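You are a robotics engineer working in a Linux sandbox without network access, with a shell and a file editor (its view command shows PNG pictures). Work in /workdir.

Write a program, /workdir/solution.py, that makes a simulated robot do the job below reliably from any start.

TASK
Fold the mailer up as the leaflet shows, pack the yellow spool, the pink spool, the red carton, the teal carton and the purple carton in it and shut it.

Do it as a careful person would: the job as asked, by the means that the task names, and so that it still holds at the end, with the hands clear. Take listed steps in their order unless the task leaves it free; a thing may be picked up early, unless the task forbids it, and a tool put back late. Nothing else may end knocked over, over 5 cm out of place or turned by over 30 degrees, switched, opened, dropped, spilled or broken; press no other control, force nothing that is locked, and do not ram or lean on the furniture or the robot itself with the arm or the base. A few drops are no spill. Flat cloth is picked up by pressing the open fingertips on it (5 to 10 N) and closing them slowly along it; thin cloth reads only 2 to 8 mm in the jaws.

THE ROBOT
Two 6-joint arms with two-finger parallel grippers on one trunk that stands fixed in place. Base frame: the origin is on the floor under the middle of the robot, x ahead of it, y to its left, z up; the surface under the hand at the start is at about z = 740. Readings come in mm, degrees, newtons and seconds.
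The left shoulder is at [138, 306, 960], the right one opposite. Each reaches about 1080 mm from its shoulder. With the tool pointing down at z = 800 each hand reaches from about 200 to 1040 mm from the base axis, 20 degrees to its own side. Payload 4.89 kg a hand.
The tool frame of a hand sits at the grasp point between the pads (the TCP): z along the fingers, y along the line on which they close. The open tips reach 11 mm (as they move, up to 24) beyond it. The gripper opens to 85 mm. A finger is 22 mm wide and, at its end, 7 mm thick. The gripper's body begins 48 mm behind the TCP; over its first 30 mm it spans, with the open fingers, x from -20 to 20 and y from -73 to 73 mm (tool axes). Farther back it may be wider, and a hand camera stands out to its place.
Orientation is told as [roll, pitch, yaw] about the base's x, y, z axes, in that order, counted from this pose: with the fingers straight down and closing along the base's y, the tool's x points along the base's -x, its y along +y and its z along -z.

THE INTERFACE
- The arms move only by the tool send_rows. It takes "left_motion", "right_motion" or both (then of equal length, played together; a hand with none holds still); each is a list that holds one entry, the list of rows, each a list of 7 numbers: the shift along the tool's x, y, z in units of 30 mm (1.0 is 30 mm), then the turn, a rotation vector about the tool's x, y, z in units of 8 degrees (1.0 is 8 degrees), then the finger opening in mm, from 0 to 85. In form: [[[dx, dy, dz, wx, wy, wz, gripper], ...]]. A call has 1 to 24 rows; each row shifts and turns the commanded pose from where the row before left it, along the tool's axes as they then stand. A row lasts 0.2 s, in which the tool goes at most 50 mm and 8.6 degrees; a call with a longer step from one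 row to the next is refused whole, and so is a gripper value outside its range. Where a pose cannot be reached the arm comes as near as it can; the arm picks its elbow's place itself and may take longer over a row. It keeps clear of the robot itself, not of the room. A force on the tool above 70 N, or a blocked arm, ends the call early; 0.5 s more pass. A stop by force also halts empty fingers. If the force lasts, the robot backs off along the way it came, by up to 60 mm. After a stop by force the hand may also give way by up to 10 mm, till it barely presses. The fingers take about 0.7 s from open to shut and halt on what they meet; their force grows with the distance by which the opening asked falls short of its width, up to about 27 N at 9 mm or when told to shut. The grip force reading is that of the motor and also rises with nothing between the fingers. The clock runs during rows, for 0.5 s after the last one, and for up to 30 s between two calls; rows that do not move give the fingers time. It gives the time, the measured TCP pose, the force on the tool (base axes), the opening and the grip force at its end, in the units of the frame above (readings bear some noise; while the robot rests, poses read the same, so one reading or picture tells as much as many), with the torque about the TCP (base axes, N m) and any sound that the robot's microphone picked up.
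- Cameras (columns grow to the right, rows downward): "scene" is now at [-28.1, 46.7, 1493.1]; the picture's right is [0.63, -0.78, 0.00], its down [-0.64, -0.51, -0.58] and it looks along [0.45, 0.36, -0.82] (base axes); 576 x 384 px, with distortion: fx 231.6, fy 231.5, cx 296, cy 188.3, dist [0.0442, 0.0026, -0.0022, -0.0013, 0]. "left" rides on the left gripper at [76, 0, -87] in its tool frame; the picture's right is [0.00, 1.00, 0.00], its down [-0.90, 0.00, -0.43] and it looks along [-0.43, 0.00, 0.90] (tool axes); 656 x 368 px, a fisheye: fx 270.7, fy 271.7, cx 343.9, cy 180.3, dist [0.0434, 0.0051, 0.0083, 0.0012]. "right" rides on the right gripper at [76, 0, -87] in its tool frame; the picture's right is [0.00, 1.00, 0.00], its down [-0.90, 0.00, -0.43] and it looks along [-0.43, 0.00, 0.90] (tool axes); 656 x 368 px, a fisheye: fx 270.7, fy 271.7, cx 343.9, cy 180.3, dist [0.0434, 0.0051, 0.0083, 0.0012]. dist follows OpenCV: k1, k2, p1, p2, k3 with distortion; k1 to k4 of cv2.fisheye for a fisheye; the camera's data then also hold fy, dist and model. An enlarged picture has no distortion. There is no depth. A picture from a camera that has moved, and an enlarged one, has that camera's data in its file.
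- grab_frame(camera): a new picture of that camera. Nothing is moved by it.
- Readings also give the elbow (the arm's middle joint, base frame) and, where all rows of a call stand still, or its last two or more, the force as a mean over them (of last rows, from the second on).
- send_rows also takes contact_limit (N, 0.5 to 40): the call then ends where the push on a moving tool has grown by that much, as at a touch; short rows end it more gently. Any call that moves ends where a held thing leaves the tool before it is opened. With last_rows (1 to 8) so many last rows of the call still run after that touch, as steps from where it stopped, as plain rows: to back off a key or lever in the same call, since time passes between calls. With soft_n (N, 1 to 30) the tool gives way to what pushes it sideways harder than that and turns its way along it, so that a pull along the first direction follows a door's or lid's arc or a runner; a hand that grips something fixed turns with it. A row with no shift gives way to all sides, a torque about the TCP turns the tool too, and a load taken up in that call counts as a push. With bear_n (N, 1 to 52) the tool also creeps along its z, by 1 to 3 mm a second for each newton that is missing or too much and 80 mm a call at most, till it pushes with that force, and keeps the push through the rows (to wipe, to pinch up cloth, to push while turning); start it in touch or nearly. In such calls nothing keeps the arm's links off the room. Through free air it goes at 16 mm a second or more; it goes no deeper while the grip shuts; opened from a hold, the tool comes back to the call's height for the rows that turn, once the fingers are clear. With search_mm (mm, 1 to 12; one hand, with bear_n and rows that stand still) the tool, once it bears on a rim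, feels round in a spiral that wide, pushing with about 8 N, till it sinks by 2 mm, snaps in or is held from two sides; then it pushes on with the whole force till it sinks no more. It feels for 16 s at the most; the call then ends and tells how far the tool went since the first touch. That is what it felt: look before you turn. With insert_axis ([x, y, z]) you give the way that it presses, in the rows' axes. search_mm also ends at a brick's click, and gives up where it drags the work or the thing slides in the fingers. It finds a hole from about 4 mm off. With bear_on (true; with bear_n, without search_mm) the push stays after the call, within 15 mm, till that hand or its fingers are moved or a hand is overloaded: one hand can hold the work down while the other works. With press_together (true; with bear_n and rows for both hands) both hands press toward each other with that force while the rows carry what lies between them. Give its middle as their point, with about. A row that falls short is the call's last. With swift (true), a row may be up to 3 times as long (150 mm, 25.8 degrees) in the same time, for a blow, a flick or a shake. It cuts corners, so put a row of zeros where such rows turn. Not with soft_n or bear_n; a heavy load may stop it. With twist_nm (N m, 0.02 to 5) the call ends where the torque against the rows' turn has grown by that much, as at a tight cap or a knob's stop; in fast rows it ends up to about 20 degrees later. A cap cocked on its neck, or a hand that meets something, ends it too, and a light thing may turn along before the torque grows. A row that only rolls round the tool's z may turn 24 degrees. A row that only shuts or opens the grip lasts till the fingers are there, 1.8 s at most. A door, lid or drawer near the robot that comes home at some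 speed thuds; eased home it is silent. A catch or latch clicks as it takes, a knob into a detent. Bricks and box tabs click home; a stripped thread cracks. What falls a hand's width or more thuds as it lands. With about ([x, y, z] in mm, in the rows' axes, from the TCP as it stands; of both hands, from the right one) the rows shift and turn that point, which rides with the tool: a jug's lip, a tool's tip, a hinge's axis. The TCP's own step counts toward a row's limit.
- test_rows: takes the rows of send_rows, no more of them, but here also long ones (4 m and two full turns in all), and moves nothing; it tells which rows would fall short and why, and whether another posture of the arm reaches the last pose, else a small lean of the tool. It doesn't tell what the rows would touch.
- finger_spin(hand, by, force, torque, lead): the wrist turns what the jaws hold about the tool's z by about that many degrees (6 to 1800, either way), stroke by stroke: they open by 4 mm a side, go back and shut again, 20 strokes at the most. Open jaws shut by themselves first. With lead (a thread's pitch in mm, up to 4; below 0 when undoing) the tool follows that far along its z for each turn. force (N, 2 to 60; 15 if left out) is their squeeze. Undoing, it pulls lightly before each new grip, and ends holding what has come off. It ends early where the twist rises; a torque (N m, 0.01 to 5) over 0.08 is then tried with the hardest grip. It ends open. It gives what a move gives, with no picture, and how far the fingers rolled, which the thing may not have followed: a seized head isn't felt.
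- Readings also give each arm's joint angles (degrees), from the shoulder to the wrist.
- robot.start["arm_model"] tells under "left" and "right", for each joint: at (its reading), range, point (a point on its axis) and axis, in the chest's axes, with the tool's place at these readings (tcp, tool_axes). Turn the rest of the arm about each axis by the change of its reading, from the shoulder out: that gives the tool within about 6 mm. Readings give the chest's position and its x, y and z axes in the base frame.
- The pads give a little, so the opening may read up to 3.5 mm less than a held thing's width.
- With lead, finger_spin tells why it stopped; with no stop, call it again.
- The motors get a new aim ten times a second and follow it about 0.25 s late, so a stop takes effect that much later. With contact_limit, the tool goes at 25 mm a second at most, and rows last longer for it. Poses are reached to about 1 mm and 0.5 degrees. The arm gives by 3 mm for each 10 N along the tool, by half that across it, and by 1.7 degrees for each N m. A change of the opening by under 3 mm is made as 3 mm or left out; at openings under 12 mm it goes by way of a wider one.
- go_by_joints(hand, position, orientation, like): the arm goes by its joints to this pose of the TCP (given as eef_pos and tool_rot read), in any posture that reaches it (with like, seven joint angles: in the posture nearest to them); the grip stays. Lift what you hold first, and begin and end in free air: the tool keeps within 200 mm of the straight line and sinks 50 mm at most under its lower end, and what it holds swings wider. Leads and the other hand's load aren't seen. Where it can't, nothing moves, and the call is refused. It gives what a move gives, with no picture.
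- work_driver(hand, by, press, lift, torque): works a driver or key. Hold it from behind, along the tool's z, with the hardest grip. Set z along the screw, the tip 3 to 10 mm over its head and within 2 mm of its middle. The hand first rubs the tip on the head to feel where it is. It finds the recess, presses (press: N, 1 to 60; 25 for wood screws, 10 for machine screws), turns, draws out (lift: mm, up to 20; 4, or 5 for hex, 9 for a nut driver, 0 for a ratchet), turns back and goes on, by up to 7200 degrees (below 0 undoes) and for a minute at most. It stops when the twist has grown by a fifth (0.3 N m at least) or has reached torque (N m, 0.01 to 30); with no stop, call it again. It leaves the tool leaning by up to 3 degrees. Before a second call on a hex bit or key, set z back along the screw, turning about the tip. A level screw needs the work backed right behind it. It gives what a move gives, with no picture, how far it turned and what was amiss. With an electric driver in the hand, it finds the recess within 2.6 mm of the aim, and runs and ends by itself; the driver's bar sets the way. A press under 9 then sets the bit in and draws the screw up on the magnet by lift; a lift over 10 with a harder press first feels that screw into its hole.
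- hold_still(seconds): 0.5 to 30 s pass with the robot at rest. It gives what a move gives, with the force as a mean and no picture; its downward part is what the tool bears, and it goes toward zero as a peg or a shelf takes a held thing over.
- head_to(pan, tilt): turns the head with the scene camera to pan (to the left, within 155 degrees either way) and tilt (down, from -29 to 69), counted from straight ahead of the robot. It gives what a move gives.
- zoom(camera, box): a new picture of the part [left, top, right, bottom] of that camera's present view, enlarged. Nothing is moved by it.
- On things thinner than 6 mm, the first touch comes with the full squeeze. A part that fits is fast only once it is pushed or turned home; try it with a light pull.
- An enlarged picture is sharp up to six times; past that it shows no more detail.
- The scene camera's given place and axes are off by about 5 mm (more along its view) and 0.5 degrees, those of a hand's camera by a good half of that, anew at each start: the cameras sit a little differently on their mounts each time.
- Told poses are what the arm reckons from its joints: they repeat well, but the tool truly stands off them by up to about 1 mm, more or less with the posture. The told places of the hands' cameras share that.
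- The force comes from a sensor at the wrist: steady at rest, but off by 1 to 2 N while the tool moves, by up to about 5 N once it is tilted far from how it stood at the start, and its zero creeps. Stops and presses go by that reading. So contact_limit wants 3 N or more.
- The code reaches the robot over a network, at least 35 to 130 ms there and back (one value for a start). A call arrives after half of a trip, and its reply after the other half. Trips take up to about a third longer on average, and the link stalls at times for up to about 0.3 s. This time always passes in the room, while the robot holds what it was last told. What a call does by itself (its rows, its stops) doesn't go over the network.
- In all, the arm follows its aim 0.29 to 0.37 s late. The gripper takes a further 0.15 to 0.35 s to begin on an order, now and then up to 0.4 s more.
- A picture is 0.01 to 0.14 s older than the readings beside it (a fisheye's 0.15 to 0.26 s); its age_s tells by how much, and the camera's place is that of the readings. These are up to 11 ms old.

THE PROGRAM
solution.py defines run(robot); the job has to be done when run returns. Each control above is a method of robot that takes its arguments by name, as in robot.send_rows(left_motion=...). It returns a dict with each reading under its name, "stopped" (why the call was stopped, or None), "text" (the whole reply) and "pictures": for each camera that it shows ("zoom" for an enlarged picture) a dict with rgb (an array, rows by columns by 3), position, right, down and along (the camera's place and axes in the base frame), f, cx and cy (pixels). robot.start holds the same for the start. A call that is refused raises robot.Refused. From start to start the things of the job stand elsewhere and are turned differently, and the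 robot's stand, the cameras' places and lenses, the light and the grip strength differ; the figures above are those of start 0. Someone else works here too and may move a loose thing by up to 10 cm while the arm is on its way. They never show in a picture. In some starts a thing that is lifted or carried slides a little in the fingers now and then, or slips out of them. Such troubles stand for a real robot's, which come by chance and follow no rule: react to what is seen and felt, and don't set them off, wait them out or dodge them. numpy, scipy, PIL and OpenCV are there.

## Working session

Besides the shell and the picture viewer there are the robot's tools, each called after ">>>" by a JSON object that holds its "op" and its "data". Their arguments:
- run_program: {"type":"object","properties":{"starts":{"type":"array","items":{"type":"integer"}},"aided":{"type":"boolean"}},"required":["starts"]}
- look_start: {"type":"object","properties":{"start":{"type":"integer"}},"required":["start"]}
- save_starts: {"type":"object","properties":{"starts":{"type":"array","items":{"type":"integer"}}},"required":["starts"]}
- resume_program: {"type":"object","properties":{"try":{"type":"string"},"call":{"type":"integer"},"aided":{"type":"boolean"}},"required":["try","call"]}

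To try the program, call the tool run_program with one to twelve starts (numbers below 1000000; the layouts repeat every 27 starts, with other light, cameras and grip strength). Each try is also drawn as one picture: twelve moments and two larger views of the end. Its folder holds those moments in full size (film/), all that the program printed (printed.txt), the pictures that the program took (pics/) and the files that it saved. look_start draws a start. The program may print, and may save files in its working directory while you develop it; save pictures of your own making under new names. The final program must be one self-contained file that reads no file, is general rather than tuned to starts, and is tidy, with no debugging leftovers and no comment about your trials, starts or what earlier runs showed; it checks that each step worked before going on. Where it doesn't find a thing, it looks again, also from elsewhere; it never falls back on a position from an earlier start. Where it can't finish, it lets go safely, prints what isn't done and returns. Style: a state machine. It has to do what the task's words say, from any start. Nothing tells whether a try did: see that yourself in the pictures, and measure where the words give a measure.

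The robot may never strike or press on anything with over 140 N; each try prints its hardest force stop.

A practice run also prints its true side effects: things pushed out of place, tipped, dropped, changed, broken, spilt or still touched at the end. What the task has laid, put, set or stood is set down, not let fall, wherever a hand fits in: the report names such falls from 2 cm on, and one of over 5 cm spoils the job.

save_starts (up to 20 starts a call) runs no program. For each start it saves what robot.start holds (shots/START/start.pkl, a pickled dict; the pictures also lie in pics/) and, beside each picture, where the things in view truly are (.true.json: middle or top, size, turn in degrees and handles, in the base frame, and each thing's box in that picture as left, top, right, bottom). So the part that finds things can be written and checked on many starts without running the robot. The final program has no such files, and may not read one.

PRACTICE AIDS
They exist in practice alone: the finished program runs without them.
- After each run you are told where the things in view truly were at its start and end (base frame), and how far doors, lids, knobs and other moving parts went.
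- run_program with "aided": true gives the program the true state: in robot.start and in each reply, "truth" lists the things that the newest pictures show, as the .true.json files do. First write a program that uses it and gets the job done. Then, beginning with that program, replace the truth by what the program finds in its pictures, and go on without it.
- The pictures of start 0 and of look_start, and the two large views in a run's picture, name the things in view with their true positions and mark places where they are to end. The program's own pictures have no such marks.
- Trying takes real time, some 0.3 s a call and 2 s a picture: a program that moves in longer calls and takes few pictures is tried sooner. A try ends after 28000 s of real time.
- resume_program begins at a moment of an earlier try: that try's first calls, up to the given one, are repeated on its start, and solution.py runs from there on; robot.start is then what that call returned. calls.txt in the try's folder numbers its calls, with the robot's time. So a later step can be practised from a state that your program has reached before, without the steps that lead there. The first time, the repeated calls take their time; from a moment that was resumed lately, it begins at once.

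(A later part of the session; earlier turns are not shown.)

View /tmp/m.png

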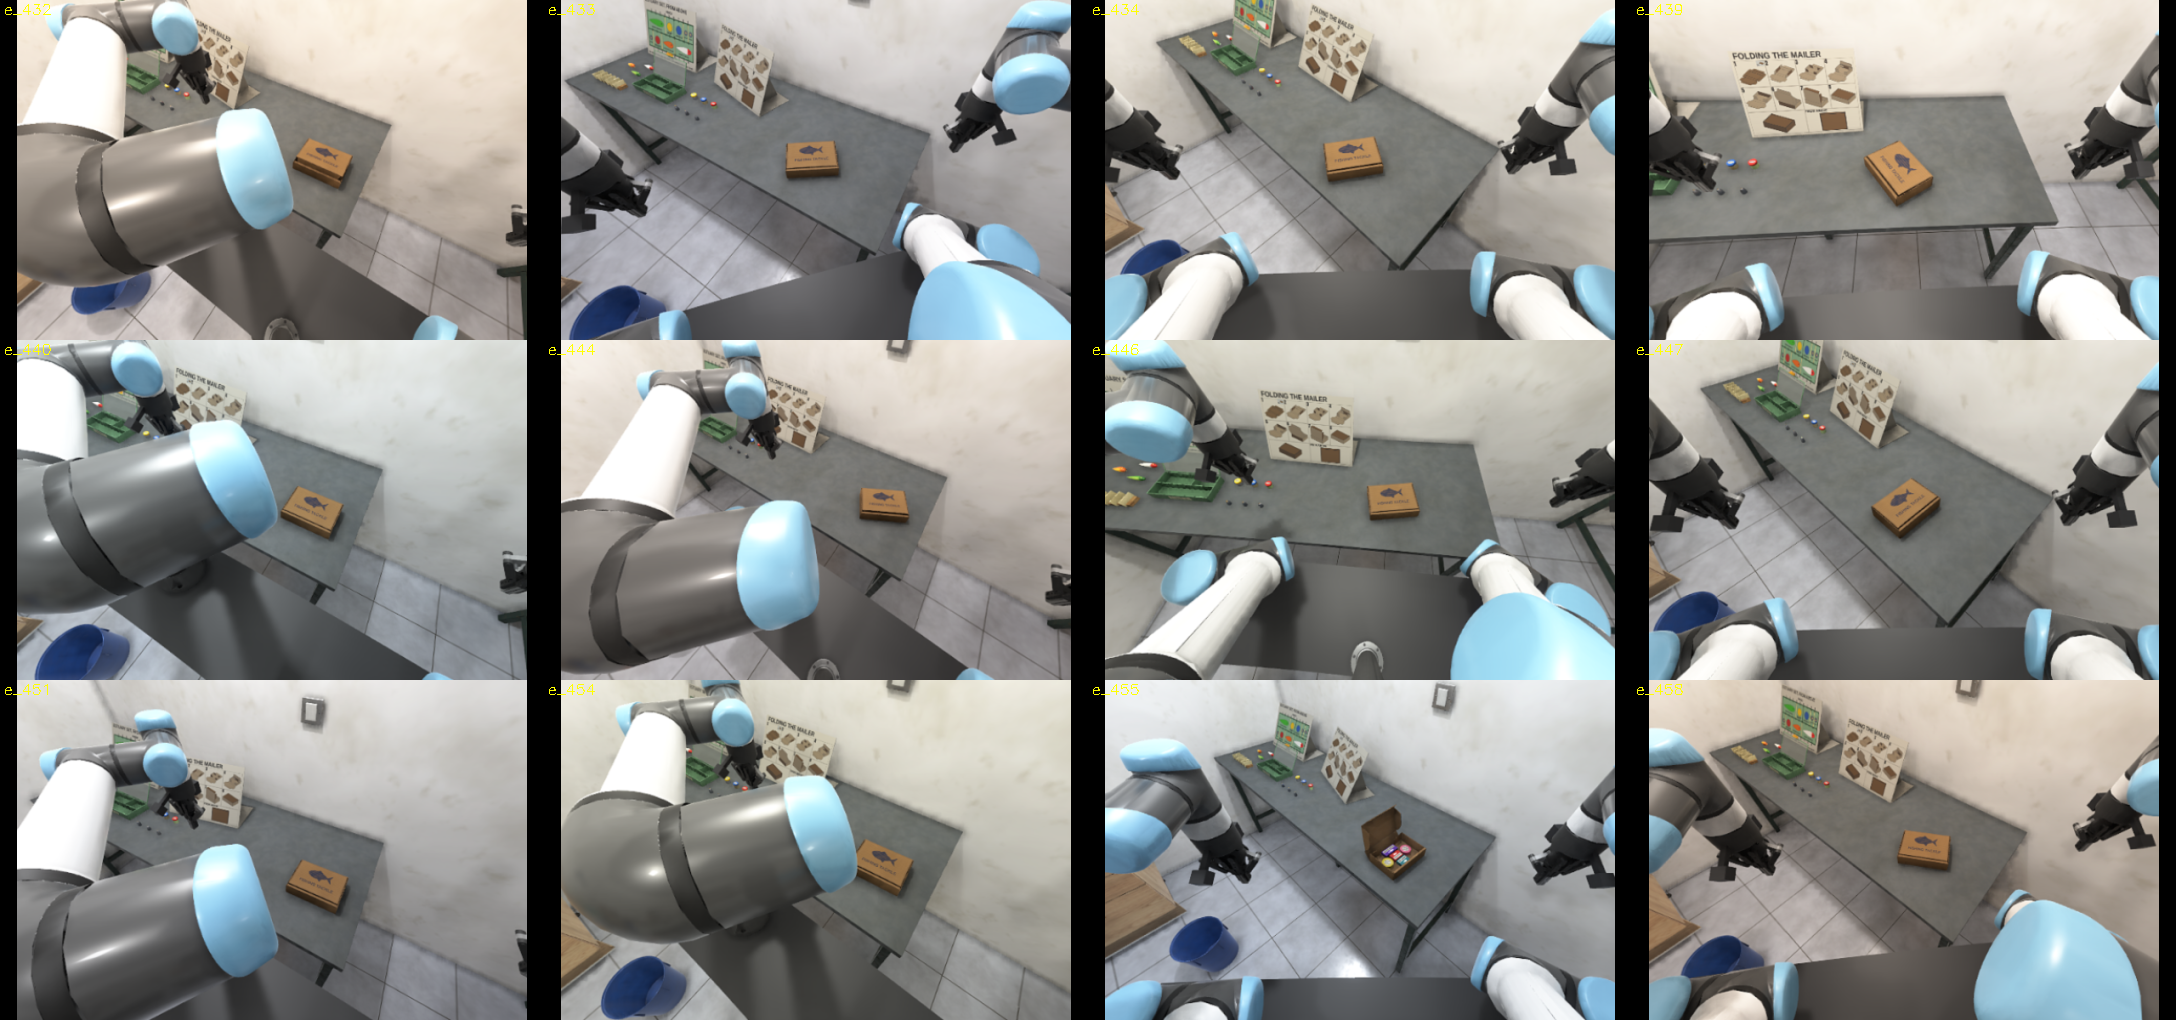

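```bash
cd /workdir && cat src/h_fold.py
```

```text
# ---------------------------------------------------------------- working the card with the fingers

PAD = 6.5
BACK_PROFILE = [0, 7, 10, 38, 45, 90], [PAD, PAD, 12, 12, 30, 60]  # the shut fingers' half width over their tip
EDGE_PROFILE = [0, 38, 42, 62, 66, 104, 108], [11, 11, 13, 13, 20, 20, 54]


def outer_face(*panels):
    """The outer face of panels (length, crease angle) in a row, as (out, up) from the first crease, 1 mm apart."""
    start, angle, points = vec(0, THICK / 2), 0, []
    for length, crease in panels:
        angle += crease
        along = heading(angle)[:2]
        points.append(start + heading(angle - 90)[:2] * THICK / 2
                      + np.linspace(0, length, int(length) + 1)[:, None] * along)
        start = start + length * along
    return np.concatenate(points)


def beside(face, height, profile=BACK_PROFILE):
    """How far out upright fingers with their tip at a height stand when they touch a face."""
    face = face[face[:, 1] >= min(height, face[:, 1].max()) - 0.5]
    return (face[:, 0] + np.interp(face[:, 1] - height, *profile)).max()


def hold(hand, point, axes, force, against=0):
    """Presses the shut fingers on the flat card, with a force that leans a little against the work."""
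    touch = vec(*point, THICK - min(axes[2] @ (x, y, 0) for x in (-9, 9) for y in (-6, 6)))
    push = (against * 0.15 - Z) * force
    hand.go((touch + Z * 5, axes))
    hand.go(touch, touch + 0.17 * push + 0.15 * axes[:, 2] * (axes[:, 2] @ push), step=2, pause=1, insist=1)
    if hand.force()[2] < 0.25 * force:
        raise Failed("the hand does not bear on the card")


def hold_corner(hand):
    """Presses on the top of the front wall, at its left end."""
    hand.go((vec(-93.5, -69, 62), HOLD_CORNER))
    hand.go(vec(-93, -68.5, 48.5), step=5, pause=2)
    if hand.force()[2] < 3:
        raise Failed("the hand does not bear on the front wall")


def lift_edge(hand, crease, out, length, axes, force, top):
    """Catches a flat panel's edge with the fingertip and lifts it along its arc."""
    def at(radius, angle=0):
        return crease + out * (PAD + radius * cos(angle)) + Z * (radius * sin(angle) - 2)

    for _ in range(3):
        hand.go((at(length + 8) + Z * 40, axes), at(length + 5) + Z * 12,
                *(at(length + 4) + Z * rise for rise in (6, 4, 3, 2, 1, 0)), step=30, pause=1, insist=1)
        radius = length - force / 3.5
        while radius > length - 12:
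            hand.go(at(radius), step=2, pause=1, insist=3)
            push = hand.force() @ out
            if push > 0.85 * force:
                break
            radius -= np.clip((force - push) / 2.7, 0.8, 2.5)
        if radius > length - 12:
            hand.go(*(at(radius, angle) for angle in np.linspace(0, top, 9)[1:]), pause=3, insist=1)
            if np.linalg.norm(hand.force()) > 0.4 * force:
                hand.go(at(radius, top + 4), at(radius, top + 8), pause=2, insist=1)
                hand.go(hand.aim() + out * 12)
                return
        hand.go(hand.tip() + Z * 25)
        force += 1.5


def fold_panel(hand, crease, out, length, axes, top, seconds):
    """Gets the fingers behind a raised panel and folds it over to an angle for a while."""
    def at(angle):
        if angle < 90:
            height = max(1, length * sin(angle) - 16)
        else:
            height = max(6, (length - 13) * sin(angle) + 1.5 - 1.5 * cos(angle))
        return crease + out * (beside(outer_face((length, angle)), height) - 0.7) + Z * height

    behind = crease + out * (length + 15)
    hand.go((behind + Z * min(hand.aim()[2], 30), axes), behind + Z * 12, step=25)
    hand.go(behind + Z, *(at(angle) for angle in np.linspace(14, top, (top - 14) // 8)), step=12, pause=1, insist=1)
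    hand.rig.wait(seconds)
    hand.go(*(at(top - back) + Z * 8 for back in (20, 40, 60)), step=15)
    hand.rise(HOVER)


def fold_ear(hand, end, start, top):
    """Sweeps the ear at one end (-1 front, 1 back) of the standing right side inward."""
    def at(angle):
        along, normal = vec(-sin(angle), end * cos(angle), 0), vec(cos(angle), end * sin(angle), 0)
        return vec(SIDE_X, end * EAR_Y, 13) + along * 40 + normal * (1.5 + 11 * abs(normal[1]) + 12 * abs(normal[0]))

    hand.go((at(start) + Z * 55, UPRIGHT), at(start))
    hand.go(*(at(angle) for angle in np.linspace(start + 15, top, 13)), step=25, pause=1)
    hand.rig.wait(3)
    hand.go(*(at(top - back) for back in (20, 40, 60, 78)), at(top - 78) + Z * 52, at(top - 78) + (50, 0, 60), step=22)


def stand_side(hand):
    """Pushes the right side upright again after its ears have been folded."""
    def at(angle):
        return vec(SIDE_X + beside(outer_face((SIDE_LEN, angle)), 32), 0, 32)

    hand.go((at(60) + Z * 35, UPRIGHT), at(60), at(76))
    hand.go(at(97), step=4, pause=2, contact_limit=5)
    hand.go(at(70), at(70) + Z * 50)


def roll_front(hand):
    """Gets under the curled inner wall, stands the front wall up and rolls it over. The hand stays on the roll."""
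    crease, out = vec(25, -WALL_Y, 0), -Y

    def behind(wall, curl):
        face = outer_face((WALL_LEN, wall), (TOP_LEN, curl * 0.4), (INNER_LEN, curl * 0.6))
        height = max(0.5, face[-17, 1] if wall + curl > 90 else face[-1, 1] - 18)
        return crease + out * beside(face, height) + Z * height

    def over(curl):
        reach, height = outer_face((WALL_LEN, 88), (TOP_LEN, curl * 0.5), (INNER_LEN, curl * 0.5))[-18]
        return crease + out * reach + Z * (height + PAD * abs(sin(88 + curl) / cos(88 + curl)) + 1.5)

    start = crease + out * (WALL_LEN + TOP_LEN + INNER_LEN + 13)
    hand.go(start + Z * 25, start + Z * 4, start + Z * 0.5, step=15, pause=1, insist=1)
    hand.go(*(behind(*angles) for angles in ((0, 20), (0, 35), (0, 48), (10, 52), (20, 52), (30, 50))),
            *((behind(wall, 48), tool(0, (wall - 30) / 4, 0)) for wall in (40, 50, 60, 70, 80, 88)),
            step=15, pause=1, insist=2)
    hand.go(*(over(curl) for curl in (60, 75, 90, 100, 110)), step=8, pause=1)
    if hand.force()[2] < 3:
        raise Failed("the inner wall is not under the finger")


def stand_front(hand):
    """Pushes a front wall that is already rolled upright again. The hand stays on its top."""
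    def behind(wall, height):
        face = outer_face((WALL_LEN, wall), (TOP_LEN, 30))
        return vec(25, -WALL_Y - beside(face, height), height)

    hand.go((vec(25, -140, 18), SIDEWAYS))
    hand.go(*(behind(wall, 0.45 * wall) for wall in range(40, 91, 10)), (vec(25, -78, 44), tool(0, 14, 0)),
            step=10, pause=1)
    hand.go(vec(25, -77, 51), vec(25, -73, 53), vec(25, -69, 52), step=3, pause=1, insist=1)
    if np.linalg.norm(hand.force()) < 2:
        raise Failed("the front wall is not under the finger")


def pinch_front(hand, other):
    """Straddles the rolled front wall and squeezes the inner wall against the ears. The hand keeps its grip."""
    def closed():
        for _ in range(2):
            if hand.rig.width(hand.name) > 11:
                hand.rig.wait(1.5)
        return hand.rig.width(hand.name) <= 11

    hand.go(vec(5, 25, 30), (vec(-50, 30, 100), tool(150, 25, 140)), (vec(-65, -30, 100), STRADDLE, 40),
            vec(-60, -61, 75), pause=2)
    hand.go(vec(-60, -61, 42), step=6, pause=1, insist=2)
    hand.go((vec(-60, -59, 28), None, 32), (vec(-60, -61, 18), None, 26), step=4, pause=1, insist=2)
    other.go(other.aim() + Z * 25, vec(25, -66, 70), insist=2)
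    hand.go(vec(-60, -62, 11), (vec(-60, -67, 11), None, 14), step=5, pause=2, insist=2)
    hand.go((vec(-60, -68, 11), None, 3), pause=4, insist=2)
    if not closed():
        other.go((vec(25, -64, 70), None, 36), pause=2, insist=2)
        other.go(vec(25, -64, 11), (vec(25, -67, 11), None, 20), step=12, pause=1, insist=2)
        other.go((vec(25, -68, 11), None, 3), pause=5, insist=2)
        closed()
        other.grip(36)
        other.go(vec(25, -66, 70), (None, None, 0), pause=4, insist=2)


def press_tabs(hand, pincher):
    """Presses on the wall's top, beside the pinching hand, till the tabs click into their slots."""
    rig, pinch = hand.rig, pincher.tip()
    ridge = vec(25, pinch[1] + 0.5, 0)
    hand.go(ridge + Z * 59)
    for height in range(51, 32, -3):
        rig.play({**hand.way(ridge + Z * height), **pincher.way(pinch - Z * 3)}, step=2, pause=2, insist=2)
        if hand.force()[2] > (22 if "click" in rig.heard else 45):
            break
    pincher.grip(13)
    if "click" not in rig.heard:
        hand.go(hand.tip() - Z * 3, step=4, insist=2)
        pincher.grip(3, pause=8)
        hand.go(hand.tip() - Z * 10, step=3, pause=3, insist=2)
    pincher.grip(40)
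    pincher.rise(HOVER + 10)
    hand.rise(HOVER)
    if "click" not in rig.heard:
        raise Failed("the tabs do not click home")


def swing_back_wall(hand):
    """Takes the lid by its flap and swings it up, under a light pull, so that the back wall's crease gives."""
    def at(angle):
        lean = 0.45 * angle
        return (vec(40, WALL_Y, 1.5) + vec(0, cos(angle), sin(angle)) * 182 + vec(0, -sin(lean), cos(lean)) * 8.5,
                tool(0, lean, -90))

    hand.go((vec(40, FLAP_Y, 10), SIDEWAYS), pause=1)
    hand.grip(0, pause=4)
    hand.go(*(at(angle) for angle in (5, 10, 15, 20, 30, 40, 50, 60, 70, 80, 88, 94)), step=25, pause=1)
    hand.rig.wait(3)
    hand.go(*(at(angle) for angle in (80, 70, 60, 50, 45)), step=25)
    hand.grip(50)
    tip, axes = at(45)
    hand.go(tip - axes[:, 2] * 50)


def drag_item(hand, top, goal):
    """Drags a thing in the box to a place, under a fingertip that bears lightly on its top."""
    hand.go(top + Z * 22, pause=1)
    hand.go(top - Z * 8, step=3, contact_limit=4)
    hand.go(vec(*goal, hand.aim()[2]), step=3, pause=2, bear_n=5)
    hand.rig.aim[hand.name] = hand.rig.measured(hand.name, 0)
    hand.rise(HOVER)


def swing_lid(holder, pusher):
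    """One hand holds the box while the other pushes the lid over from behind and lets it stand ajar."""
    def on_lid(wall, lid, along=55):
        face = outer_face((WALL_LEN, wall), (134, lid))[49:]
        height = face[along, 1] if wall + lid > 90 else face[-1, 1] - (134 - along)
        reach = beside(face[along:] if wall + lid > 90 else face, height, EDGE_PROFILE)
        return vec(-20, WALL_Y + reach, height)

    hold_corner(holder)
    pusher.go((vec(-20, 260, 55), BACKWARD))
    pusher.go(*(on_lid(*place) for place in (
        (28, 0, 98), (35, 0, 98), (45, 0, 96), (55, 0, 93), (65, 3, 88), (75, 6, 82), (83, 8, 76), (90, 8, 70),
        (90, 18, 65), (90, 28, 62), (90, 36, 58), (90, 43), (90, 50), (90, 57), (90, 64))), step=15, pause=1)
    pusher.go(vec(-20, 60, 100), vec(-20, 110, 115), step=20)


def tuck_flap(tucker, pusher, deeper):
    """One hand sits astride the lid's crease and lowers the lid; the other tucks the flap in behind the front wall."""
    def astride(lid, off=0):
        axes, opening = tool(0, 100.5 - lid, 90), 62
        back_fingertip = vec(-20, WALL_Y + 2, 39)
        middle = back_fingertip - axes[:, 1] * np.sign(axes[1, 1]) * opening / 2
        return middle + axes[:, 2] * (TIP[2] - tip_depth(opening) - off), axes, opening

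    def on_flap(lid, slope, down):
        return (vec(-20, WALL_Y - LID_LEN * sin(lid), 49.5 + LID_LEN * cos(lid)) - vec(0, cos(slope), sin(slope)) * down
                + vec(0, -sin(slope), cos(slope)) * 1.5 - TUCK[:, 1] * np.sign(TUCK[1, 1]) * PAD)

    pusher.go(astride(58, 75), astride(58, 30), pause=1)
    pusher.go(astride(58), astride(62), step=8, pause=1, insist=2)
    tip = tucker.tip()
    tucker.go(tip + (-1, 0, 3), tip + (-10, -5, 8), step=8)
    tucker.go(vec(-110, -125, 80), step=20)
    pusher.go(astride(69.5), insist=1)
    tucker.go((vec(-60, -120, 105), TUCK), vec(-20, -104, 113), on_flap(60, 15, 33), step=25)
    tucker.go(*(on_flap(*place) for place in ((64, 26, 32), (66, 36, 32), (68, 47, 31), (68, 60, 30), (68, 72, 28.5),
                                              (68, 85, 27))), step=6, pause=1)
    for way, lid in ((on_flap(72, 88, 27), 73), (on_flap(75, 90, 25), 77), (on_flap(75, 90, 25) - Y * 12, 82)):
        tucker.rig.play({**tucker.way(way + Y * deeper), **pusher.way(astride(lid))}, step=4, pause=2, insist=1)
    tucker.go(vec(-30, -130, 90))
    if pusher.force()[2] < 14:
        pusher.go(astride(86), astride(89.5), step=4, pause=2, insist=1)
    caught = pusher.force()[2] > 14
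    pusher.go(astride(80, 20), astride(70, 75), insist=1)
    if caught:
        raise Failed("the flap or a wing catches on a wall")
```

```bash
cd /workdir && cat src/i_job.py | sed -n 1,400p
```

```text
# ---------------------------------------------------------------- the job

SLOTS = {  # in the order of packing: the place in the box, the way the jaws close and the width between them
    "purple carton": ((0, 46), 90, 32),
    "red carton": ((0, 7), 0, 52),
    "teal carton": ((0, -33.5), 0, 52),
    "yellow spool": ((-59, 1), 90, 50),
    "pink spool": ((59, 1), 90, 50),
}
OVER_CORNER = vec(-94, -70, HOVER + 10), HOLD_CORNER
SIDE_OF = {1: "right", -1: "left"}
LOCKED = {"front wall": 90, "wall top": 92, "inner wall": 87, "left side": 90, "right side": 90,
          "left front ear": 90, "right front ear": 90}
ROLLED = [{"front wall": wall, "wall top": top, "inner wall": inner}
          for wall, top, inner in ((0, 5, 12), (0, 15, 32), (25, 15, 30), (50, 25, 65), (50, 45, 70))]
SHUT = {"back wall": 89, "lid": 90, "flap": 88, "left back ear": 90, "right back ear": 90}
AJAR = [{"back wall": wall, "lid": lid, "flap": flap}
        for wall, lid, flap in ((87, 77, 90), (82, 66, 55), (78, 56, 50), (72, 47, 50), (65, 38, 50), (55, 25, 50))]


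def moved(pose, before):
    return np.linalg.norm((pose - before) * (1, 1, 3))


def grip_widths(name):
    return [size for size in set(ITEMS[name][:2]) if size < 60]


class State(enum.Enum):
    SURVEY = "find the mailer and the things"
    ARRANGE = "make room to work"
    SIDES = "fold up the sides"
    EARS = "fold in the ears"
    FRONT = "roll over the front wall and lock its tabs"
    WINGS = "crease the wings"
    FLAP = "crease the flap"
    BACK = "fold up the back wall"
    PACK = "pack the things"
    SHUT = "shut the lid"
    DONE = "done"


class Job:
    """The state machine. Each state's method does one piece of work, checks it and returns the next state."""

    def __init__(self, robot):
        self.rig = Rig(robot)
        self.pose, self.angles, self.items, self.packed = None, {}, {}, {}
        self.places, self.calibrated_at, self.held = None, None, None
        self.outcomes, self.missed = [], []
        self.strays, self.stuck, self.tries = set(), set(), collections.Counter()
        self.handlers = {State.SURVEY: self.survey, State.ARRANGE: self.arrange, State.SIDES: self.fold_side,
                         State.EARS: self.fold_ears, State.FRONT: self.fold_front, State.WINGS: self.crease_wing,
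                         State.FLAP: self.crease_flap, State.BACK: self.fold_back, State.PACK: self.pack_item,
                         State.SHUT: self.shut_lid}

    def run(self, state=State.SURVEY):
        failures = collections.Counter()
        while state is not State.DONE:
            try:
                state = self.handlers[state]()
            except (Failed, ValueError) as trouble:
                print(f"Trouble trying to {state.value}: {trouble}.")
                failures[state, len(self.packed)] += 1
                self.let_go()
                if max(failures.values()) > 5:
                    print("Not done: " + ", ".join(left.value for left in self.remaining()) + ".")
                    break
                state = State.SURVEY if self.places is None else State.ARRANGE
        self.withdraw()

    # ---- what is known

    def unfolded(self, part, least):
        """The mirrors that bring a panel which is not yet folded to the right hand."""
        return [mirror for mirror, side in SIDE_OF.items() if self.angles.get(f"{side} {part}", 0) < least]

    def remaining(self):
        angle = self.angles.get
        pending = {State.SIDES: self.unfolded("side", 75),
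                   State.EARS: self.unfolded("front ear", 70) + self.unfolded("back ear", 70),
                   State.FRONT: angle("front wall", 0) < 80,
                   State.WINGS: self.unfolded("wing", 80), State.FLAP: angle("flap", 0) < 35,
                   State.BACK: angle("back wall", 0) < 25, State.PACK: len(self.packed) < len(SLOTS),
                   State.SHUT: angle("lid", 0) < 85}
        return [state for state, waiting in pending.items() if waiting]

    def next_state(self):
        return State.ARRANGE if self.strays else (self.remaining() + [State.DONE])[0]

    def parts_left(self):
        users = {"sides": {State.SIDES, State.EARS, State.WINGS}, "front": {State.FRONT},
                 "flap": {State.FLAP}, "back": {State.BACK}, "lid": {State.SHUT}}
        return [part for part, states in users.items() if states & set(self.remaining())]

    def is_box(self):
        return State.BACK not in self.remaining()

    def loose_items(self):
        return {name: pose for name, pose in self.items.items() if name not in self.packed}

    def on_mailer(self, pose):
        """A thing's pose in the mailer's frame."""
        return vec(*Frame(self.pose).local((*pose[:2], 0))[:2], wrap(2 * (pose[2] - self.pose[2])) / 2)

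    def in_box(self, name):
        x, y, _ = self.on_mailer(self.items[name])
        return abs(x) < 90 and -62 < y < 72

    def in_slot(self, name, pose, extra=0):
        leeway = (vec(7, 5, 6) + 2 * self.tries[name] if "carton" in name else vec(7, 18, 90)) + extra
        return self.is_box() and (abs(self.on_mailer(pose) - (*SLOTS[name][0], 0)) < leeway).all()

    def things(self, without=None):
        """Points on the mailer and on the things that lie about."""
        points = [Frame(self.pose).point(card_points(self.angles))]
        for name, pose in self.items.items():
            if name != without:
                points += [(*pose[:2], BENCH_Z + ITEM_HEIGHT) + item_outline(name, pose[2]) * size for size in (1, 0.5)]
        return cKDTree(np.concatenate(points))

    # ---- getting about

    def travel(self, **goals):
        self.rig.travel(goals, self.things())

    def park(self, *hands):
        away = {hand: self.rig.parked[hand] for hand in hands
                if np.linalg.norm(self.rig.aim[hand].tip - self.rig.parked[hand].tip) > 10}
        if away:
            self.travel(**away)

    def let_go(self):
        """Puts back a thing that is held, opens the fingers and takes both hands up and off the work."""
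        if self.held:
            self.put_back()
        for hand in HANDS:
            width = self.rig.width(hand)
            aim = self.rig.aim[hand] = self.rig.measured(hand, min(width + 22, 85) if width > 1 else 0)
            rise = max(BENCH_Z + HOVER + 20 - aim.tip[2], 10)
            with contextlib.suppress(Failed):
                self.rig.play({hand: [aim] * 6 + [raised(aim, rise)]}, step=20, insist=2)

    def withdraw(self):
        if self.rig.parked:
            with contextlib.suppress(Failed):
                self.park(*HANDS)

    def hands(self, mirror):
        frame = Frame(self.pose, mirror)
        return Hand(self.rig, frame.left, frame), Hand(self.rig, frame.right, frame)

    def approach(self, mirror, left, right):
        """Brings both hands to stops over the mailer, makes sure where it lies and returns them."""
        for _ in range(3):
            before = self.pose
            stops = zip(self.hands(mirror), (left, right))
            self.travel(**{hand.name: hand.way((*stop, 0)[:3])[hand.name][0] for hand, stop in stops})
            self.locate()
            if moved(self.pose, before) < 12:
                return self.hands(mirror)
            if work_ease(self.rig.room, self.pose[None], self.parts_left())[0] < 2:
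                break
        raise Failed("the mailer has been moved")

    def take_hold(self, mirror, spot, axes, force, against, ready):
        """The left hand holds the card down at a spot while the right one gets ready. Returns both."""
        holder, _ = self.approach(mirror, (vec(*spot, HOVER), axes), ready)
        hold(holder, spot, axes, force, against)
        before = self.pose
        self.locate()
        if moved(self.pose, before) > 8:
            raise Failed("the mailer has been moved")
        return self.hands(mirror)

    # ---- looking

    def mailer_views(self):
        middle = Frame(self.pose).point(MIDDLE)
        near = [hand for hand in HANDS if np.linalg.norm(self.rig.aim[hand].tip - middle) < 400]
        return [self.rig.zoom(np.vstack(outlines(self.pose, self.angles)))] + [self.rig.look(hand) for hand in near]

    def locate(self, shapes=None):
        """Finds the mailer's pose anew, taking it to have one of these shapes. Returns the pictures."""
        shapes = shapes or [self.angles]
        for attempt in range(3):
            views = self.mailer_views()
            for angles in by_likeness(views, self.pose, shapes):
                pose, _, share = fit_mailer(views, self.pose, angles, loose=list(angles),
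                                            reaches=(12, 6) if self.calibrated_at is None else (10, 4, 2))
                if share > (0.55, 0.55, 0.45)[attempt]:
                    self.pose, self.angles = pose, angles
                    for name, (x, y, turn) in self.packed.items():
                        self.items[name] = vec(*Frame(pose).point((x, y, 0))[:2], pose[2] + turn)
                    return views
            if attempt and not self.held:
                self.park(*HANDS)
            scene, yaws = self.rig.look("scene"), self.pose[2] + np.arange(-45, 46, 5)
            guess, share = max((search_mailer(scene, angles, self.pose, yaws) for angles in shapes), key=second)
            if share > 0.35:
                self.pose = guess
        raise Failed("the mailer is not to be seen")

    def expect(self, *outcomes):
        """Names the ways in which the creases may stand after the next piece of work, the wanted one first."""
        self.outcomes = [{**self.angles, **outcome} for outcome in outcomes]

    def reconsider(self):
        """Finds the mailer's pose, and which of the expected shapes it has."""
        views = self.locate(self.outcomes)
        if self.outcomes:
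            if len(views) == 1:
                views += self.look_over(Frame(self.pose).origin)
            self.angles, self.outcomes = by_likeness(views, self.pose, self.outcomes)[0], []

    def confirm(self):
        """Checks in pictures that the creases stand as wanted."""
        wanted = self.outcomes[0]
        self.reconsider()
        if self.angles is not wanted:
            raise Failed("the card has sprung back")

    def calibrate(self):
        """Learns how the cameras sit on their mounts from pictures of the flat blank. Returns the pictures."""
        for _ in range(3):
            self.park(*HANDS)
            self.locate()
            before, views = self.pose, []
            for hand in HANDS:
                for pose in self.rig.viewpoints(hand, Frame(self.pose).point(MIDDLE), 2, self.things()):
                    self.travel(**{hand: pose})
                    views.append(self.rig.look(hand))
                self.park(hand)
            views += self.locate()[:1]
            if np.linalg.norm(self.pose - before) < 4:
                self.pose, _, share = fit_mailer(views, self.pose, {}, cameras=CAMERAS, reaches=(20, 10, 4, 2))
                if share > 0.6:
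                    self.calibrated_at = self.pose
                    return views
        raise Failed("the pictures of the blank do not agree")

    def spot_item(self, name, views, least=0.54):
        """The pose of a thing in the picture that shows it best, or None."""
        distance = np.linalg.norm(MAP - Frame(self.pose).point(MIDDLE), axis=-1)
        allowed = (self.rig.room.inset(MAP) > -10) & (distance < 640)
        pose, score = max((find_item(view, name, allowed) for view in views), key=second)
        return pose if score > least else None

    def look_over(self, target, count=1, slanting=False):
        """Pictures of a place from the nearer hand."""
        hand, views = min(HANDS, key=lambda hand: np.linalg.norm(shoulder(hand) - target)), []
        for viewpoint in self.rig.viewpoints(hand, target, count, self.things(), slanting):
            self.park(OTHER[hand])
            self.travel(**{hand: viewpoint})
            views.append(self.rig.look(hand))
        self.learn(views)
        return views

    def learn(self, views):
        self.rig.room.learn(views, outlines(self.pose, self.angles) + [footprint(*item) for item in self.items.items()])

    def search_item(self, name, least=0.54):
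        """Looks for a thing again, first from where the hands are, then from over the bench."""
        pose = self.spot_item(name, [self.rig.look(camera) for camera in CAMERAS], least)
        room = self.rig.room
        middle = room.bench.local(Frame(self.pose).point(MIDDLE))
        targets = [room.bench.point((middle[0] + x, y, 0))
                   for x, y in ((0, 250), (-300, 180), (280, 180), (-300, 400), (280, 400))]
        if name in self.items:
            targets.insert(0, vec(*self.items[name][:2], BENCH_Z))
        for target in targets:
            if pose is None:
                pose = self.spot_item(name, self.look_over(target) + [self.rig.look("scene")], least)
        if pose is None:
            raise Failed(f"the {name} is not to be seen")
        self.items[name] = pose

    # ---- handling the things

    def grip_option(self, hand, middle, axes, width, things):
        """A grip round a point: its ease, the hand, the pose with open jaws and the width between them."""
        lean = np.linalg.norm(lean_and_camera(axes)[0])
        tip = middle + axes[:, 2] * (TIP[2] - tip_depth(width) + 6 - 0.1 * lean)
        grips = [Pose(tip, axes, min(width + spare, 85)) for spare in (22, 11)]
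        squeeze, grip = max(((min(jaw_gap(grip, things), 0), grip) for grip in grips), key=first)
        tips = tip + np.outer((8, 45, HOVER), Z)
        ease, balls = self.rig.ease_alone(hand, tips, np.tile(axes, (3, 1, 1)), grip.opening)
        detour = abs(solve_arm(hand, tip, axes)[0][5]) / 60 + np.linalg.norm(tip - shoulder(hand)) / 200 + lean / 3
        ease = min(ease.min(), hand_gap(balls, things).min() + 10, 25) + 2 * squeeze - 3 * (grip is grips[1])
        return ease - detour + 5, hand, grip, width

    def best_grip(self, name, hands, widths, leans=(0,)):
        """The easiest way to grip a thing that lies flat."""
        pose, things = self.items[name], self.things(without=name)
        middle = vec(*pose[:2], BENCH_Z + THICK * self.in_box(name) + 8)
        return max((self.grip_option(hand, middle, tool(pose[2] + turn, lean, pose[2] + turn), width, things)
                    for hand, width, lean, turn in itertools.product(hands, widths, leans, range(0, 360, 15))
                    if "spool" in name or (turn + 90 * (width == ITEMS[name][0])) % 180 == 0), key=first)

    def fallen_grip(self, name, middle, axes):
        """The best grip on a thing that stands or leans: merit, hand, pose, width, and the lean that lays it down."""
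        things, options = self.things(without=name), []
        length, breadth, _ = ITEMS[name]
        upper_end = axes[:, 0] * np.sign(axes[2, 0]) * (length / 2 - 12)
        closings = [(axes[:, 0], length, 0), (axes[:, 1], breadth, 0), (axes[:, 1], breadth, upper_end)]
        if "spool" in name:
            closings = [(axes @ heading(angle), length, 0) for angle in range(0, 180, 20)]
        for (line, width, shift), hand, sign, lean in itertools.product(
                closings + [(axes[:, 2], ITEM_HEIGHT, 0)], HANDS, (1, -1), (0, -20, 20)):
            if abs(line[2]) < 0.55:
                down = spin(line, lean) @ (line * line[2] - Z) / math.sqrt(1 - line[2] ** 2)
                turn = np.stack([np.cross(sign * line, down), sign * line, down], 1)
                levelling = (azimuth(-(axes[:, 2] @ turn)[[2, 0]]) + 102) % 180 - 102
                final = 0 if width == ITEM_HEIGHT else np.clip(levelling, -50, 25)
                tilt_left = 100 if width == ITEM_HEIGHT else abs(levelling - final)
                ease, _, grip, _ = self.grip_option(hand, middle + shift + Z * 2, turn, width, things)
                misses = sum(np.linalg.norm(grip.tip - old.tip) < 8 and abs(line @ old.axes[:, 1]) > 0.9
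                             for old in self.missed)
                doubt = tilt_left / 8 + 15 * abs(line[2]) + 4 * (width > 70) + np.linalg.norm(shift) / 10 + 5 * misses
                options.append((min(ease, 8) - doubt, hand, grip, width, final))
        return max(options, key=first, default=[-math.inf] * 5)

    def pick(self, name, hands, widths, leans=(0,)):
        """Grips a thing that lies flat and lifts it a little. Returns the hand and its pose at the grip."""
        for _ in range(4):
            ease, hand, grip, width = self.best_grip(name, hands, widths, leans)
            if ease < -6:
                break
            self.park(OTHER[hand])
            self.travel(**{hand: raised(grip, HOVER)})
            grip = self.centred(name, hand, grip, 20)
            if grip:
                self.rig.play({hand: [raised(grip, 50), raised(grip, 24)]}, step=25, pause=2)
                grip = self.centred(name, hand, grip, 8)
            if grip and self.take(name, hand, grip, width, 24):
                return self.held[1:]
        self.strays.add(name)
        raise Failed(f"the {name} cannot be gripped")

    def take(self, name, hand, grip, width, height):
        """Lowers the open jaws round a thing, grips it and lifts it a little. Returns whether it is held."""
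        self.rig.play({hand: [raised(grip, height)]})
        self.stuck.add(name)
        self.missed.append(grip)
        if self.rig.play({hand: [grip]}, step=5, contact_limit=8) and self.rig.aim[hand].tip[2] > grip.tip[2] + 4:
            return False
        self.rig.play({hand: [grip._replace(opening=width - 5)]}, pause=5)
        if not width - 4.2 < self.rig.width(hand) < width + (3.5 if self.tries[name] else 1.5):
            self.rig.play({hand: [grip]}, pause=4, insist=1)
            return False
        self.held = name, hand, grip._replace(opening=width)
        self.stuck.remove(name)
        self.missed.clear()
        self.rig.play({hand: [Pose(grip.tip + Z * 12, grip.axes, width - 5)]}, step=12)
        return True

    def centred(self, name, hand, grip, tolerance):
        """The grip, corrected by a picture from the hand; None if the thing lies elsewhere."""
        known = self.items[name]
        pose, score = fit_item(self.rig.look(hand), name, known, THICK * self.in_box(name))
        if score < 0.4:
            self.travel(**{hand: raised(grip, HOVER + 50)})
            self.search_item(name)
            return None
        shift, turn = vec(*(pose - known)[:2], 0), wrap(2 * (pose[2] - known[2])) / 2 * ("carton" in name)
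        self.items[name] = pose
        if max(np.linalg.norm(shift), abs(turn)) < tolerance:
            return Pose(grip.tip + shift, spin(Z, turn) @ grip.axes, grip.opening)

    def holding(self):
        _, hand, grip = self.held
        return self.rig.width(hand) > grip.opening - 4.2

    def carry(self, name, hand, place, height):
        """Brings the held thing to a height over a place, keeping it as low as the way allows."""
        goal = Pose(place.tip + Z * height, place.axes, self.held[2].opening - 5)
        self.rig.travel({hand: goal}, self.things(without=name), loaded=True)
        if not self.holding():
            raise Failed(f"the {name} has slipped out")

    def set_down(self, name, hand, place, yaw, slack=12):
        """Lowers the held thing till it stands, opens and rises."""
        squeeze = self.held[2].opening - 5
        self.rig.play({hand: [Pose(vec(*place.tip[:2], self.rig.aim[hand].tip[2]), place.axes, squeeze)]}, step=15)
        self.rig.play({hand: [Pose(place.tip - Z * 0.5, place.axes, squeeze)]}, step=5, contact_limit=6)
        if not self.holding():
            raise Failed(f"the {name} has slipped out")
        if self.rig.aim[hand].tip[2] > place.tip[2] + slack:
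            raise Failed(f"something is in the way of the {name}")
        there = self.rig.aim[hand]._replace(opening=squeeze + 12)
        self.rig.play({hand: [there]}, pause=4, insist=1)
        self.held, self.items[name] = None, vec(*(place.tip - place.axes[:, 2] * 4)[:2], yaw)
        self.rig.play({hand: [there._replace(tip=vec(*there.tip[:2], BENCH_Z + HOVER + 5))]}, step=25, pause=2)

    def put_back(self):
        """Returns a thing that is still held to where it lay, or notes where it was lost."""
        name, hand, grip = self.held
        with contextlib.suppress(Failed):
```

```bash
cd /workdir && cat src/i_job.py | sed -n 400,740p
```

```text
        with contextlib.suppress(Failed):
            if self.holding():
                self.carry(name, hand, grip, 12)
                self.set_down(name, hand, grip, self.items[name][2])
        if self.held:
            here = self.rig.aim[hand]
            if self.holding():
                with contextlib.suppress(Failed):
                    self.rig.play({hand: [here._replace(tip=vec(*here.tip[:2], grip.tip[2]))]}, step=5, contact_limit=6)
            self.held, self.strays = None, self.strays | {name}
            self.items[name] = vec(*here.tip[:2], self.items[name][2])

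    def free_place(self, name, hand, grip, route):
        """The nearest free place off the blank's route where an upright hand can reach a thing.

        Returns the cost of going there, the hand's pose and the thing's new turn.
        """
        room, known = self.rig.room, self.items[name]
        spots = MAP[::4, ::4][(room.inset(MAP[::4, ::4]) > 50) & (room.low[::4, ::4] > 70)]
        others = np.array([pose[:2] for other, pose in self.items.items() if other != name])
        space = np.minimum(item_room(route, spots) - ITEMS[name][0] / 2 - 25,
                           cKDTree(others).query(spots[:, :2])[0] - 100)
        middle, options = vec(*known[:2], BENCH_Z), []
        for turn in range(-90, 91, 45):
            axes = spin(Z, turn) @ grip.axes
            ease = np.min([self.rig.ease_alone(hand, spots + Z * rise, np.tile(held, (len(spots), 1, 1)), 85)[0]
                           for rise, held in ((10, axes), (HOVER, axes), (HOVER, tool(azimuth(axes[:, 0]))))], 0)
            cost = (np.linalg.norm(spots - middle, axis=1) / 25 + abs(turn) / 30 + np.maximum(25 - ease, 0)
                    + np.maximum(-space, 0) + 5 * np.maximum(-np.minimum(space + 12, ease), 0))
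            tip = spots[cost.argmin()] + spin(Z, turn) @ (grip.tip - middle)
            options.append((cost.min(), Pose(tip, axes, grip.opening), known[2] + turn))
        return min(options, key=first)

    def put_aside(self, name, route):
        """Moves a thing to a free place, with the hand that does it more easily."""
        widths, leans = grip_widths(name), (0, -20, 20)

        def cost(hand):
            ease, _, grip, _ = self.best_grip(name, [hand], widths, leans)
            return self.free_place(name, hand, grip, route)[0] - ease + 20 * max(-ease, 0)

        hand, grip = self.pick(name, [min(HANDS, key=cost)], widths, leans)
        _, place, yaw = self.free_place(name, hand, grip, route)
        self.carry(name, hand, place, 12)
        self.set_down(name, hand, place, yaw)

    def recover(self, name):
        """Looks at how a stray thing lies. Returns whether it can stay like that, else moves it."""
        target = vec(*self.items[name][:2], BENCH_Z + ITEM_HEIGHT)
        views = self.look_over(target, 3, slanting=True)
        for view in views:
            mask_walls(view, self.pose, self.angles, target)
        middle, axes = fit_fallen(views, name, self.items[name], self.in_box(name))
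        self.items[name] = vec(*middle[:2], azimuth(axes[:, 0]))
        flat = abs(axes[2, 2]) > cos(12) and middle[2] < BENCH_Z + 18
        if flat and self.in_slot(name, self.items[name]):
            self.packed[name] = self.on_mailer(self.items[name])
            return True
        option = self.best_grip(name, HANDS, grip_widths(name)) if flat else self.fallen_grip(name, middle, axes)
        steep = abs(axes[2, 2]) < cos(40)
        if self.is_box() and self.in_box(name) and (option[0] < -15 * steep or name in self.stuck):
            self.stuck.discard(name)
            half_height = 0.5 / max(abs(axes[2]) / (*ITEMS[name][:2], ITEM_HEIGHT))
            if self.draw_clear(name, middle[2] - BENCH_Z + half_height):
                return False
        if not flat:
            self.lay_flat(name, middle, *option)
        return flat

    def draw_clear(self, name, height):
        """Drags a thing in the box to its slot or away from the walls. Returns whether there was a way to go."""
        spot, goal = self.on_mailer(self.items[name])[:2], vec(*SLOTS[name][0])
        if np.linalg.norm(spot - goal) > (60 if "spool" in name else 25):
            goal = vec(math.copysign(60, spot[0]), 1) if abs(spot[0]) > 30 else vec(0, -15)
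        self.tries[name] += 0.5
        if np.linalg.norm(spot - goal) < 4:
            return False
        mirror = 1 if spot[0] > 0 else -1
        top = vec(abs(spot[0]), spot[1], height)
        holder, worker = self.approach(mirror, OVER_CORNER, (vec(*top[:2], HOVER + 10), UPRIGHT))
        hold_corner(holder)
        drag_item(worker, top, goal * (mirror, 1))
        holder.rise(HOVER + 20)
        self.items[name][:2] = Frame(self.pose).point((*goal, 0))[:2]
        return True

    def lay_flat(self, name, middle, merit, hand, grip, width, lean):
        """Takes a thing that stands or leans, and lays it on a free place."""
        if merit < -25:
            raise Failed(f"the hands have no room at the {name}")
        camera = azimuth(grip.axes[:, 1]) + 90
        self.items[name][2] = camera + 90 * (width == ITEMS[name][0])
        lying = vec(*middle[:2], BENCH_Z + 9)
        laid = self.grip_option(hand, lying, tool(camera, lean, camera), width, self.things())[2]
        _, place, yaw = self.free_place(name, hand, laid._replace(opening=width), self.pose[None])
        self.park(OTHER[hand])
        self.travel(**{hand: raised(grip, HOVER)})
        if not self.take(name, hand, grip, width, 45):
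            raise Failed(f"the {name} cannot be gripped")
        self.rig.play({hand: [raised(self.rig.aim[hand], 50)]}, step=20)
        self.carry(name, hand, place, 45)
        self.set_down(name, hand, place, yaw, slack=45)

    def slide(self, route):
        """Slides the mailer along the first part of a route: the blank under fingertips, the box by its front wall."""
        def lies_flat(name):
            return name is None or (not self.angles.get(name) and lies_flat(PANELS[name][0]))

        def poses(pose, height, opening):
            return {hand: Pose(Frame(pose).point(spot + Z * height), Frame(pose).tool(axes), opening)
                    for hand, (spot, axes) in fingers.items()}

        def play(*stops, **how):
            self.rig.play({hand: [stop[hand] for stop in stops] for hand in fingers}, **how)

        if self.is_box():
            (part, fingers), opening = plan_drag(self.rig.room, route[:6], WALL_SPOTS, (0, 180)), 30
        else:
            (part, fingers), opening = plan_push(self.rig.room, route, list(filter(lies_flat, PUSH_SPOTS))), 0
        self.park(*(set(HANDS) - set(fingers)))
        self.travel(**poses(self.pose, HOVER, opening))
        self.locate()
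        if moved(self.pose, part[0]) > 12:
            return
        play(poses(self.pose, 12 + opening, opening), pause=2)
        self.locate()
        if moved(self.pose, part[0]) > 15:
            return
        play(poses(self.pose, -0.5, opening), step=2.5, pause=1, insist=1)
        if opening:
            play(poses(self.pose, -0.5, 0), pause=5, insist=1)
        play(*(poses(pose + (self.pose - part[0]), -0.5, 0) for pose in part), step=14, pause=1, insist=3)
        self.pose = part[-1]
        if opening:
            play(poses(self.pose, -0.5, opening), pause=5, insist=1)
        play(poses(self.pose, 10, opening), poses(self.pose, HOVER + 30, opening), pause=2)
        self.locate()

    # ---- the states

    def survey(self):
        """Finds the blank, the bench, the obstacles and the five things."""
        rig = self.rig
        views = [rig.look(camera) for camera in CAMERAS]
        pan, tilt = rig.readings["head pan, tilt"]
        for turn in (-35, 35, 0):
            self.pose, share = search_mailer(views[0], {}, (600, 0), range(-180, 180, 5))
            if share > 0.45:
                break
            views[0] = rig.turn_head(pan + turn, tilt)
        else:
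            raise Failed("the blank is not to be seen")
        rig.room = Room(*find_bench(views[0], self.pose))
        self.items = {}
        self.learn([rig.balanced(view) for view in views])
        rig.find_parking(self.pose)
        fresh = self.calibrate() + [rig.look(camera) for camera in CAMERAS]
        rig.room = Room(*find_bench(views[0], self.pose))
        self.learn(views + fresh)
        self.items = {name: pose for name in ITEMS if (pose := self.spot_item(name, fresh)) is not None}
        for name in ITEMS:
            if name not in self.items:
                self.search_item(name)
            self.learn([])
            if on_map(rig.room.tall, self.items[name]) < 170:
                self.look_over(vec(*self.items[name][:2], BENCH_Z))
        self.places = work_places(rig.room)
        return State.ARRANGE

    def arrange(self):
        """Takes one step toward a clear working place: recovers a stray, moves a thing aside or slides the mailer."""
        self.reconsider()
        self.tries["arranging", len(self.packed)] += 1
        if self.tries["arranging", len(self.packed)] > 30:
            raise Failed("it comes to no end")
        for name in sorted(self.strays):
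            self.search_item(name, 0.4)
            if not self.recover(name):
                return State.ARRANGE
            self.strays.remove(name)
        route, blocking = self.pose[None], []
        if not self.is_box() or work_ease(self.rig.room, route, self.parts_left())[0] < 2:
            route = plan_slide(self.rig.room, self.places, self.pose, self.loose_items(), self.parts_left())
            blocking = in_the_way(route, self.loose_items())
        if blocking:
            self.put_aside(blocking[0], route)
        elif len(route) > 1:
            self.slide(route)
        else:
            self.rig.find_parking(self.pose)
            if not self.angles and np.linalg.norm((self.pose - self.calibrated_at)[:2]) > 40:
                self.calibrate()
            if self.packed and not self.angles["lid"] > 20:
                self.check_contents()
            return self.next_state()
        return State.ARRANGE

    def raise_panel(self, mirror, name, outcomes, holding, crease, out, length, top):
        """One hand holds the card down while the other lifts a panel by its edge and folds it over."""
        axes = UPRIGHT if out[0] else SIDEWAYS
        holder, worker = self.take_hold(mirror, *holding, 35, out, (crease + out * (length + 15) + Z * HOVER, axes))
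        self.expect(*outcomes)
        if self.angles.get(name, 0) < 15:
            lift_edge(worker, crease, out, length, axes, force=10 if out[0] else 12, top=42)
        fold_panel(worker, crease, out, length, axes, top, seconds=4 if top > 90 else 1)
        holder.rise(HOVER + 20)
        self.confirm()
        return self.next_state()

    def fold_side(self):
        """Folds one side well past upright, so that it springs back to upright."""
        mirror = self.unfolded("side", 75)[0]
        side, front, back = (f"{SIDE_OF[mirror]} {part}" for part in ("side", "front ear", "back ear"))
        outcomes = [{side: angle, front: ear, back: ear} for angle, ear in ((90, -35), (0, 0), (25, 0), (50, 0))]
        return self.raise_panel(mirror, side, outcomes, ((-45, 0), HOLD_BESIDE), X * SIDE_X, X, SIDE_LEN, 165)

    def fold_ears(self):
        """Folds in the two ears of one side."""
        mirror = min(self.unfolded("front ear", 70) + self.unfolded("back ear", 70))
        side, front, back = (f"{SIDE_OF[mirror]} {part}" for part in ("side", "front ear", "back ear"))
        holder, worker = self.take_hold(mirror, (-45, 0), HOLD_BESIDE, 22, 0, (vec(145, -95, HOVER), UPRIGHT))
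        self.expect(*({side: 88, front: a, back: b} for a in (82, 10, -35) for b in (94, 10, -35)))
        for ear, end, top in ((front, -1, 150), (back, 1, 170)):
            if self.angles[ear] < 70:
                fold_ear(worker, end, -62, top)
        stand_side(worker)
        holder.rise(HOVER + 20)
        before = self.pose
        self.confirm()
        if moved(self.pose, before) > 8:
            self.angles = {**self.angles, front: 10, back: 10}
            raise Failed("the mailer has moved under the hands")
        return self.next_state()

    def fold_front(self):
        """Rolls the front wall over the ears and presses its tabs into their slots."""
        holder, worker = self.take_hold(better_mirror(self.rig.room, self.pose, "front"), (10, 20), HOLD_BEHIND, 38, -Y,
                                        (vec(25, -186, HOVER), SIDEWAYS))
        self.expect(LOCKED, *ROLLED)
        wall = self.angles.get("front wall", 0)
        if self.angles.get("inner wall", 0) < 20:
            lift_edge(worker, vec(25, -125, 0), -Y, 47, SIDEWAYS, force=14, top=58)
        if wall < 35:
            roll_front(worker)
        else:
            stand_front(worker)
        self.rig.heard = ""
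        pinch_front(holder, worker)
        press_tabs(worker, holder)
        self.confirm()
        return self.next_state()

    def crease_wing(self):
        """Folds in one wing while the bench still backs the lid."""
        mirror = self.unfolded("wing", 80)[0]
        wing = f"{SIDE_OF[mirror]} wing"
        return self.raise_panel(mirror, wing, [{wing: angle} for angle in (92, 0, 25, 50)], ((-40, 200), HOLD_BESIDE),
                                vec(WING_X, 200, 0), X, WING_LEN, 165)

    def crease_flap(self):
        """Folds the flap only so far that it stays springy and holds the shut lid."""
        mirror = better_mirror(self.rig.room, self.pose, "flap")
        return self.raise_panel(mirror, "flap", [{"flap": angle} for angle in (48, 0, 18)], ((0, 160), HOLD_BEFORE),
                                Y * FLAP_Y, Y, FLAP_LEN, 88)

    def fold_back(self):
        """Raises the back wall, which then leaves the lid standing open."""
        holder, worker = self.approach(better_mirror(self.rig.room, self.pose, "back"), OVER_CORNER,
                                       (vec(40, FLAP_Y, HOVER), SIDEWAYS, 72))
        hold_corner(holder)
        self.expect(*({"back wall": wall, "lid": lid} for wall, lid in ((39, 2), (0, 0), (12, 2), (0, 35))))
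        swing_back_wall(worker)
        holder.rise(HOVER + 20)
        self.confirm()
        return self.next_state()

    def pack_item(self):
        """Sets the next thing down in its slot."""
        name = next(name for name in SLOTS if name not in self.packed)
        (x, y), closing, width = SLOTS[name]
        if "carton" in name:
            offsets = [at[1] - SLOTS[other][0][1] for other, at in self.packed.items() if "carton" in other]
            y += np.clip(min(offsets, default=0), -4, 0)
        if self.best_grip(name, HANDS, [width])[0] < 0:
            self.put_aside(name, self.pose[None])
        hand, _ = self.pick(name, HANDS, [width])

        def place(camera):
            frame = Frame(self.pose)
            return Pose(frame.point((x, y, THICK + 2 + tip_depth(width) - TIP[2])), frame.tool(tool(camera)), width)

        def merit(camera):
            tip, axes, _ = place(camera)
            wrists = [solve_arm(hand, *pose[:2])[0][5] for pose in (place(camera), self.rig.aim[hand])]
            return (min(self.rig.ease_alone(hand, tip + Z * 30, axes, width)[0], 15)
                    - abs(wrists[0] - wrists[1]) / 60 - 5 * (wrap(camera) == 90))

        camera = max((closing - 90, closing + 90), key=merit)
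        for _ in range(3):
            before = self.pose
            self.carry(name, hand, place(camera), 56)
            self.locate()
            if moved(self.pose, before) < 12:
                break
        self.set_down(name, hand, place(camera), self.pose[2])
        self.items[name], score = fit_item(self.rig.look(hand), name, self.items[name], THICK)
        self.tries[name] += 1
        if score < 0.35 or not self.in_slot(name, self.items[name]):
            self.strays.add(name)
            raise Failed(f"the {name} is not in its place")
        self.packed[name] = self.on_mailer(self.items[name])
        if len(self.packed) == len(SLOTS):
            self.check_contents()
        return self.next_state()

    def check_contents(self):
        """Looks into the box from above; a packed thing that no picture shows in its slot counts as stray."""
        views = self.look_over(Frame(self.pose).origin) + self.locate()
        for name in list(self.packed):
            fits = (fit_item(view, name, self.items[name], THICK) for view in views)
            if not any(score > 0.3 and self.in_slot(name, pose, extra=vec(2, 2, 10)) for pose, score in fits):
                del self.packed[name]
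                self.strays.add(name)

    def shut_lid(self):
        """Shuts the lid with its wings and its flap inside the walls."""
        tucker, pusher = self.approach(better_mirror(self.rig.room, self.pose, "lid"), OVER_CORNER,
                                       (vec(-20, 265, 170), BACKWARD))
        self.expect(SHUT, {}, *AJAR)
        swing_lid(tucker, pusher)
        self.tries["lid"] += 1
        tuck_flap(tucker, pusher, min(1.5 + 2 * self.tries["lid"], 7))
        self.rig.wait(4)
        self.confirm()
        return self.next_state()


def run(robot):
    Job(robot).run()
```

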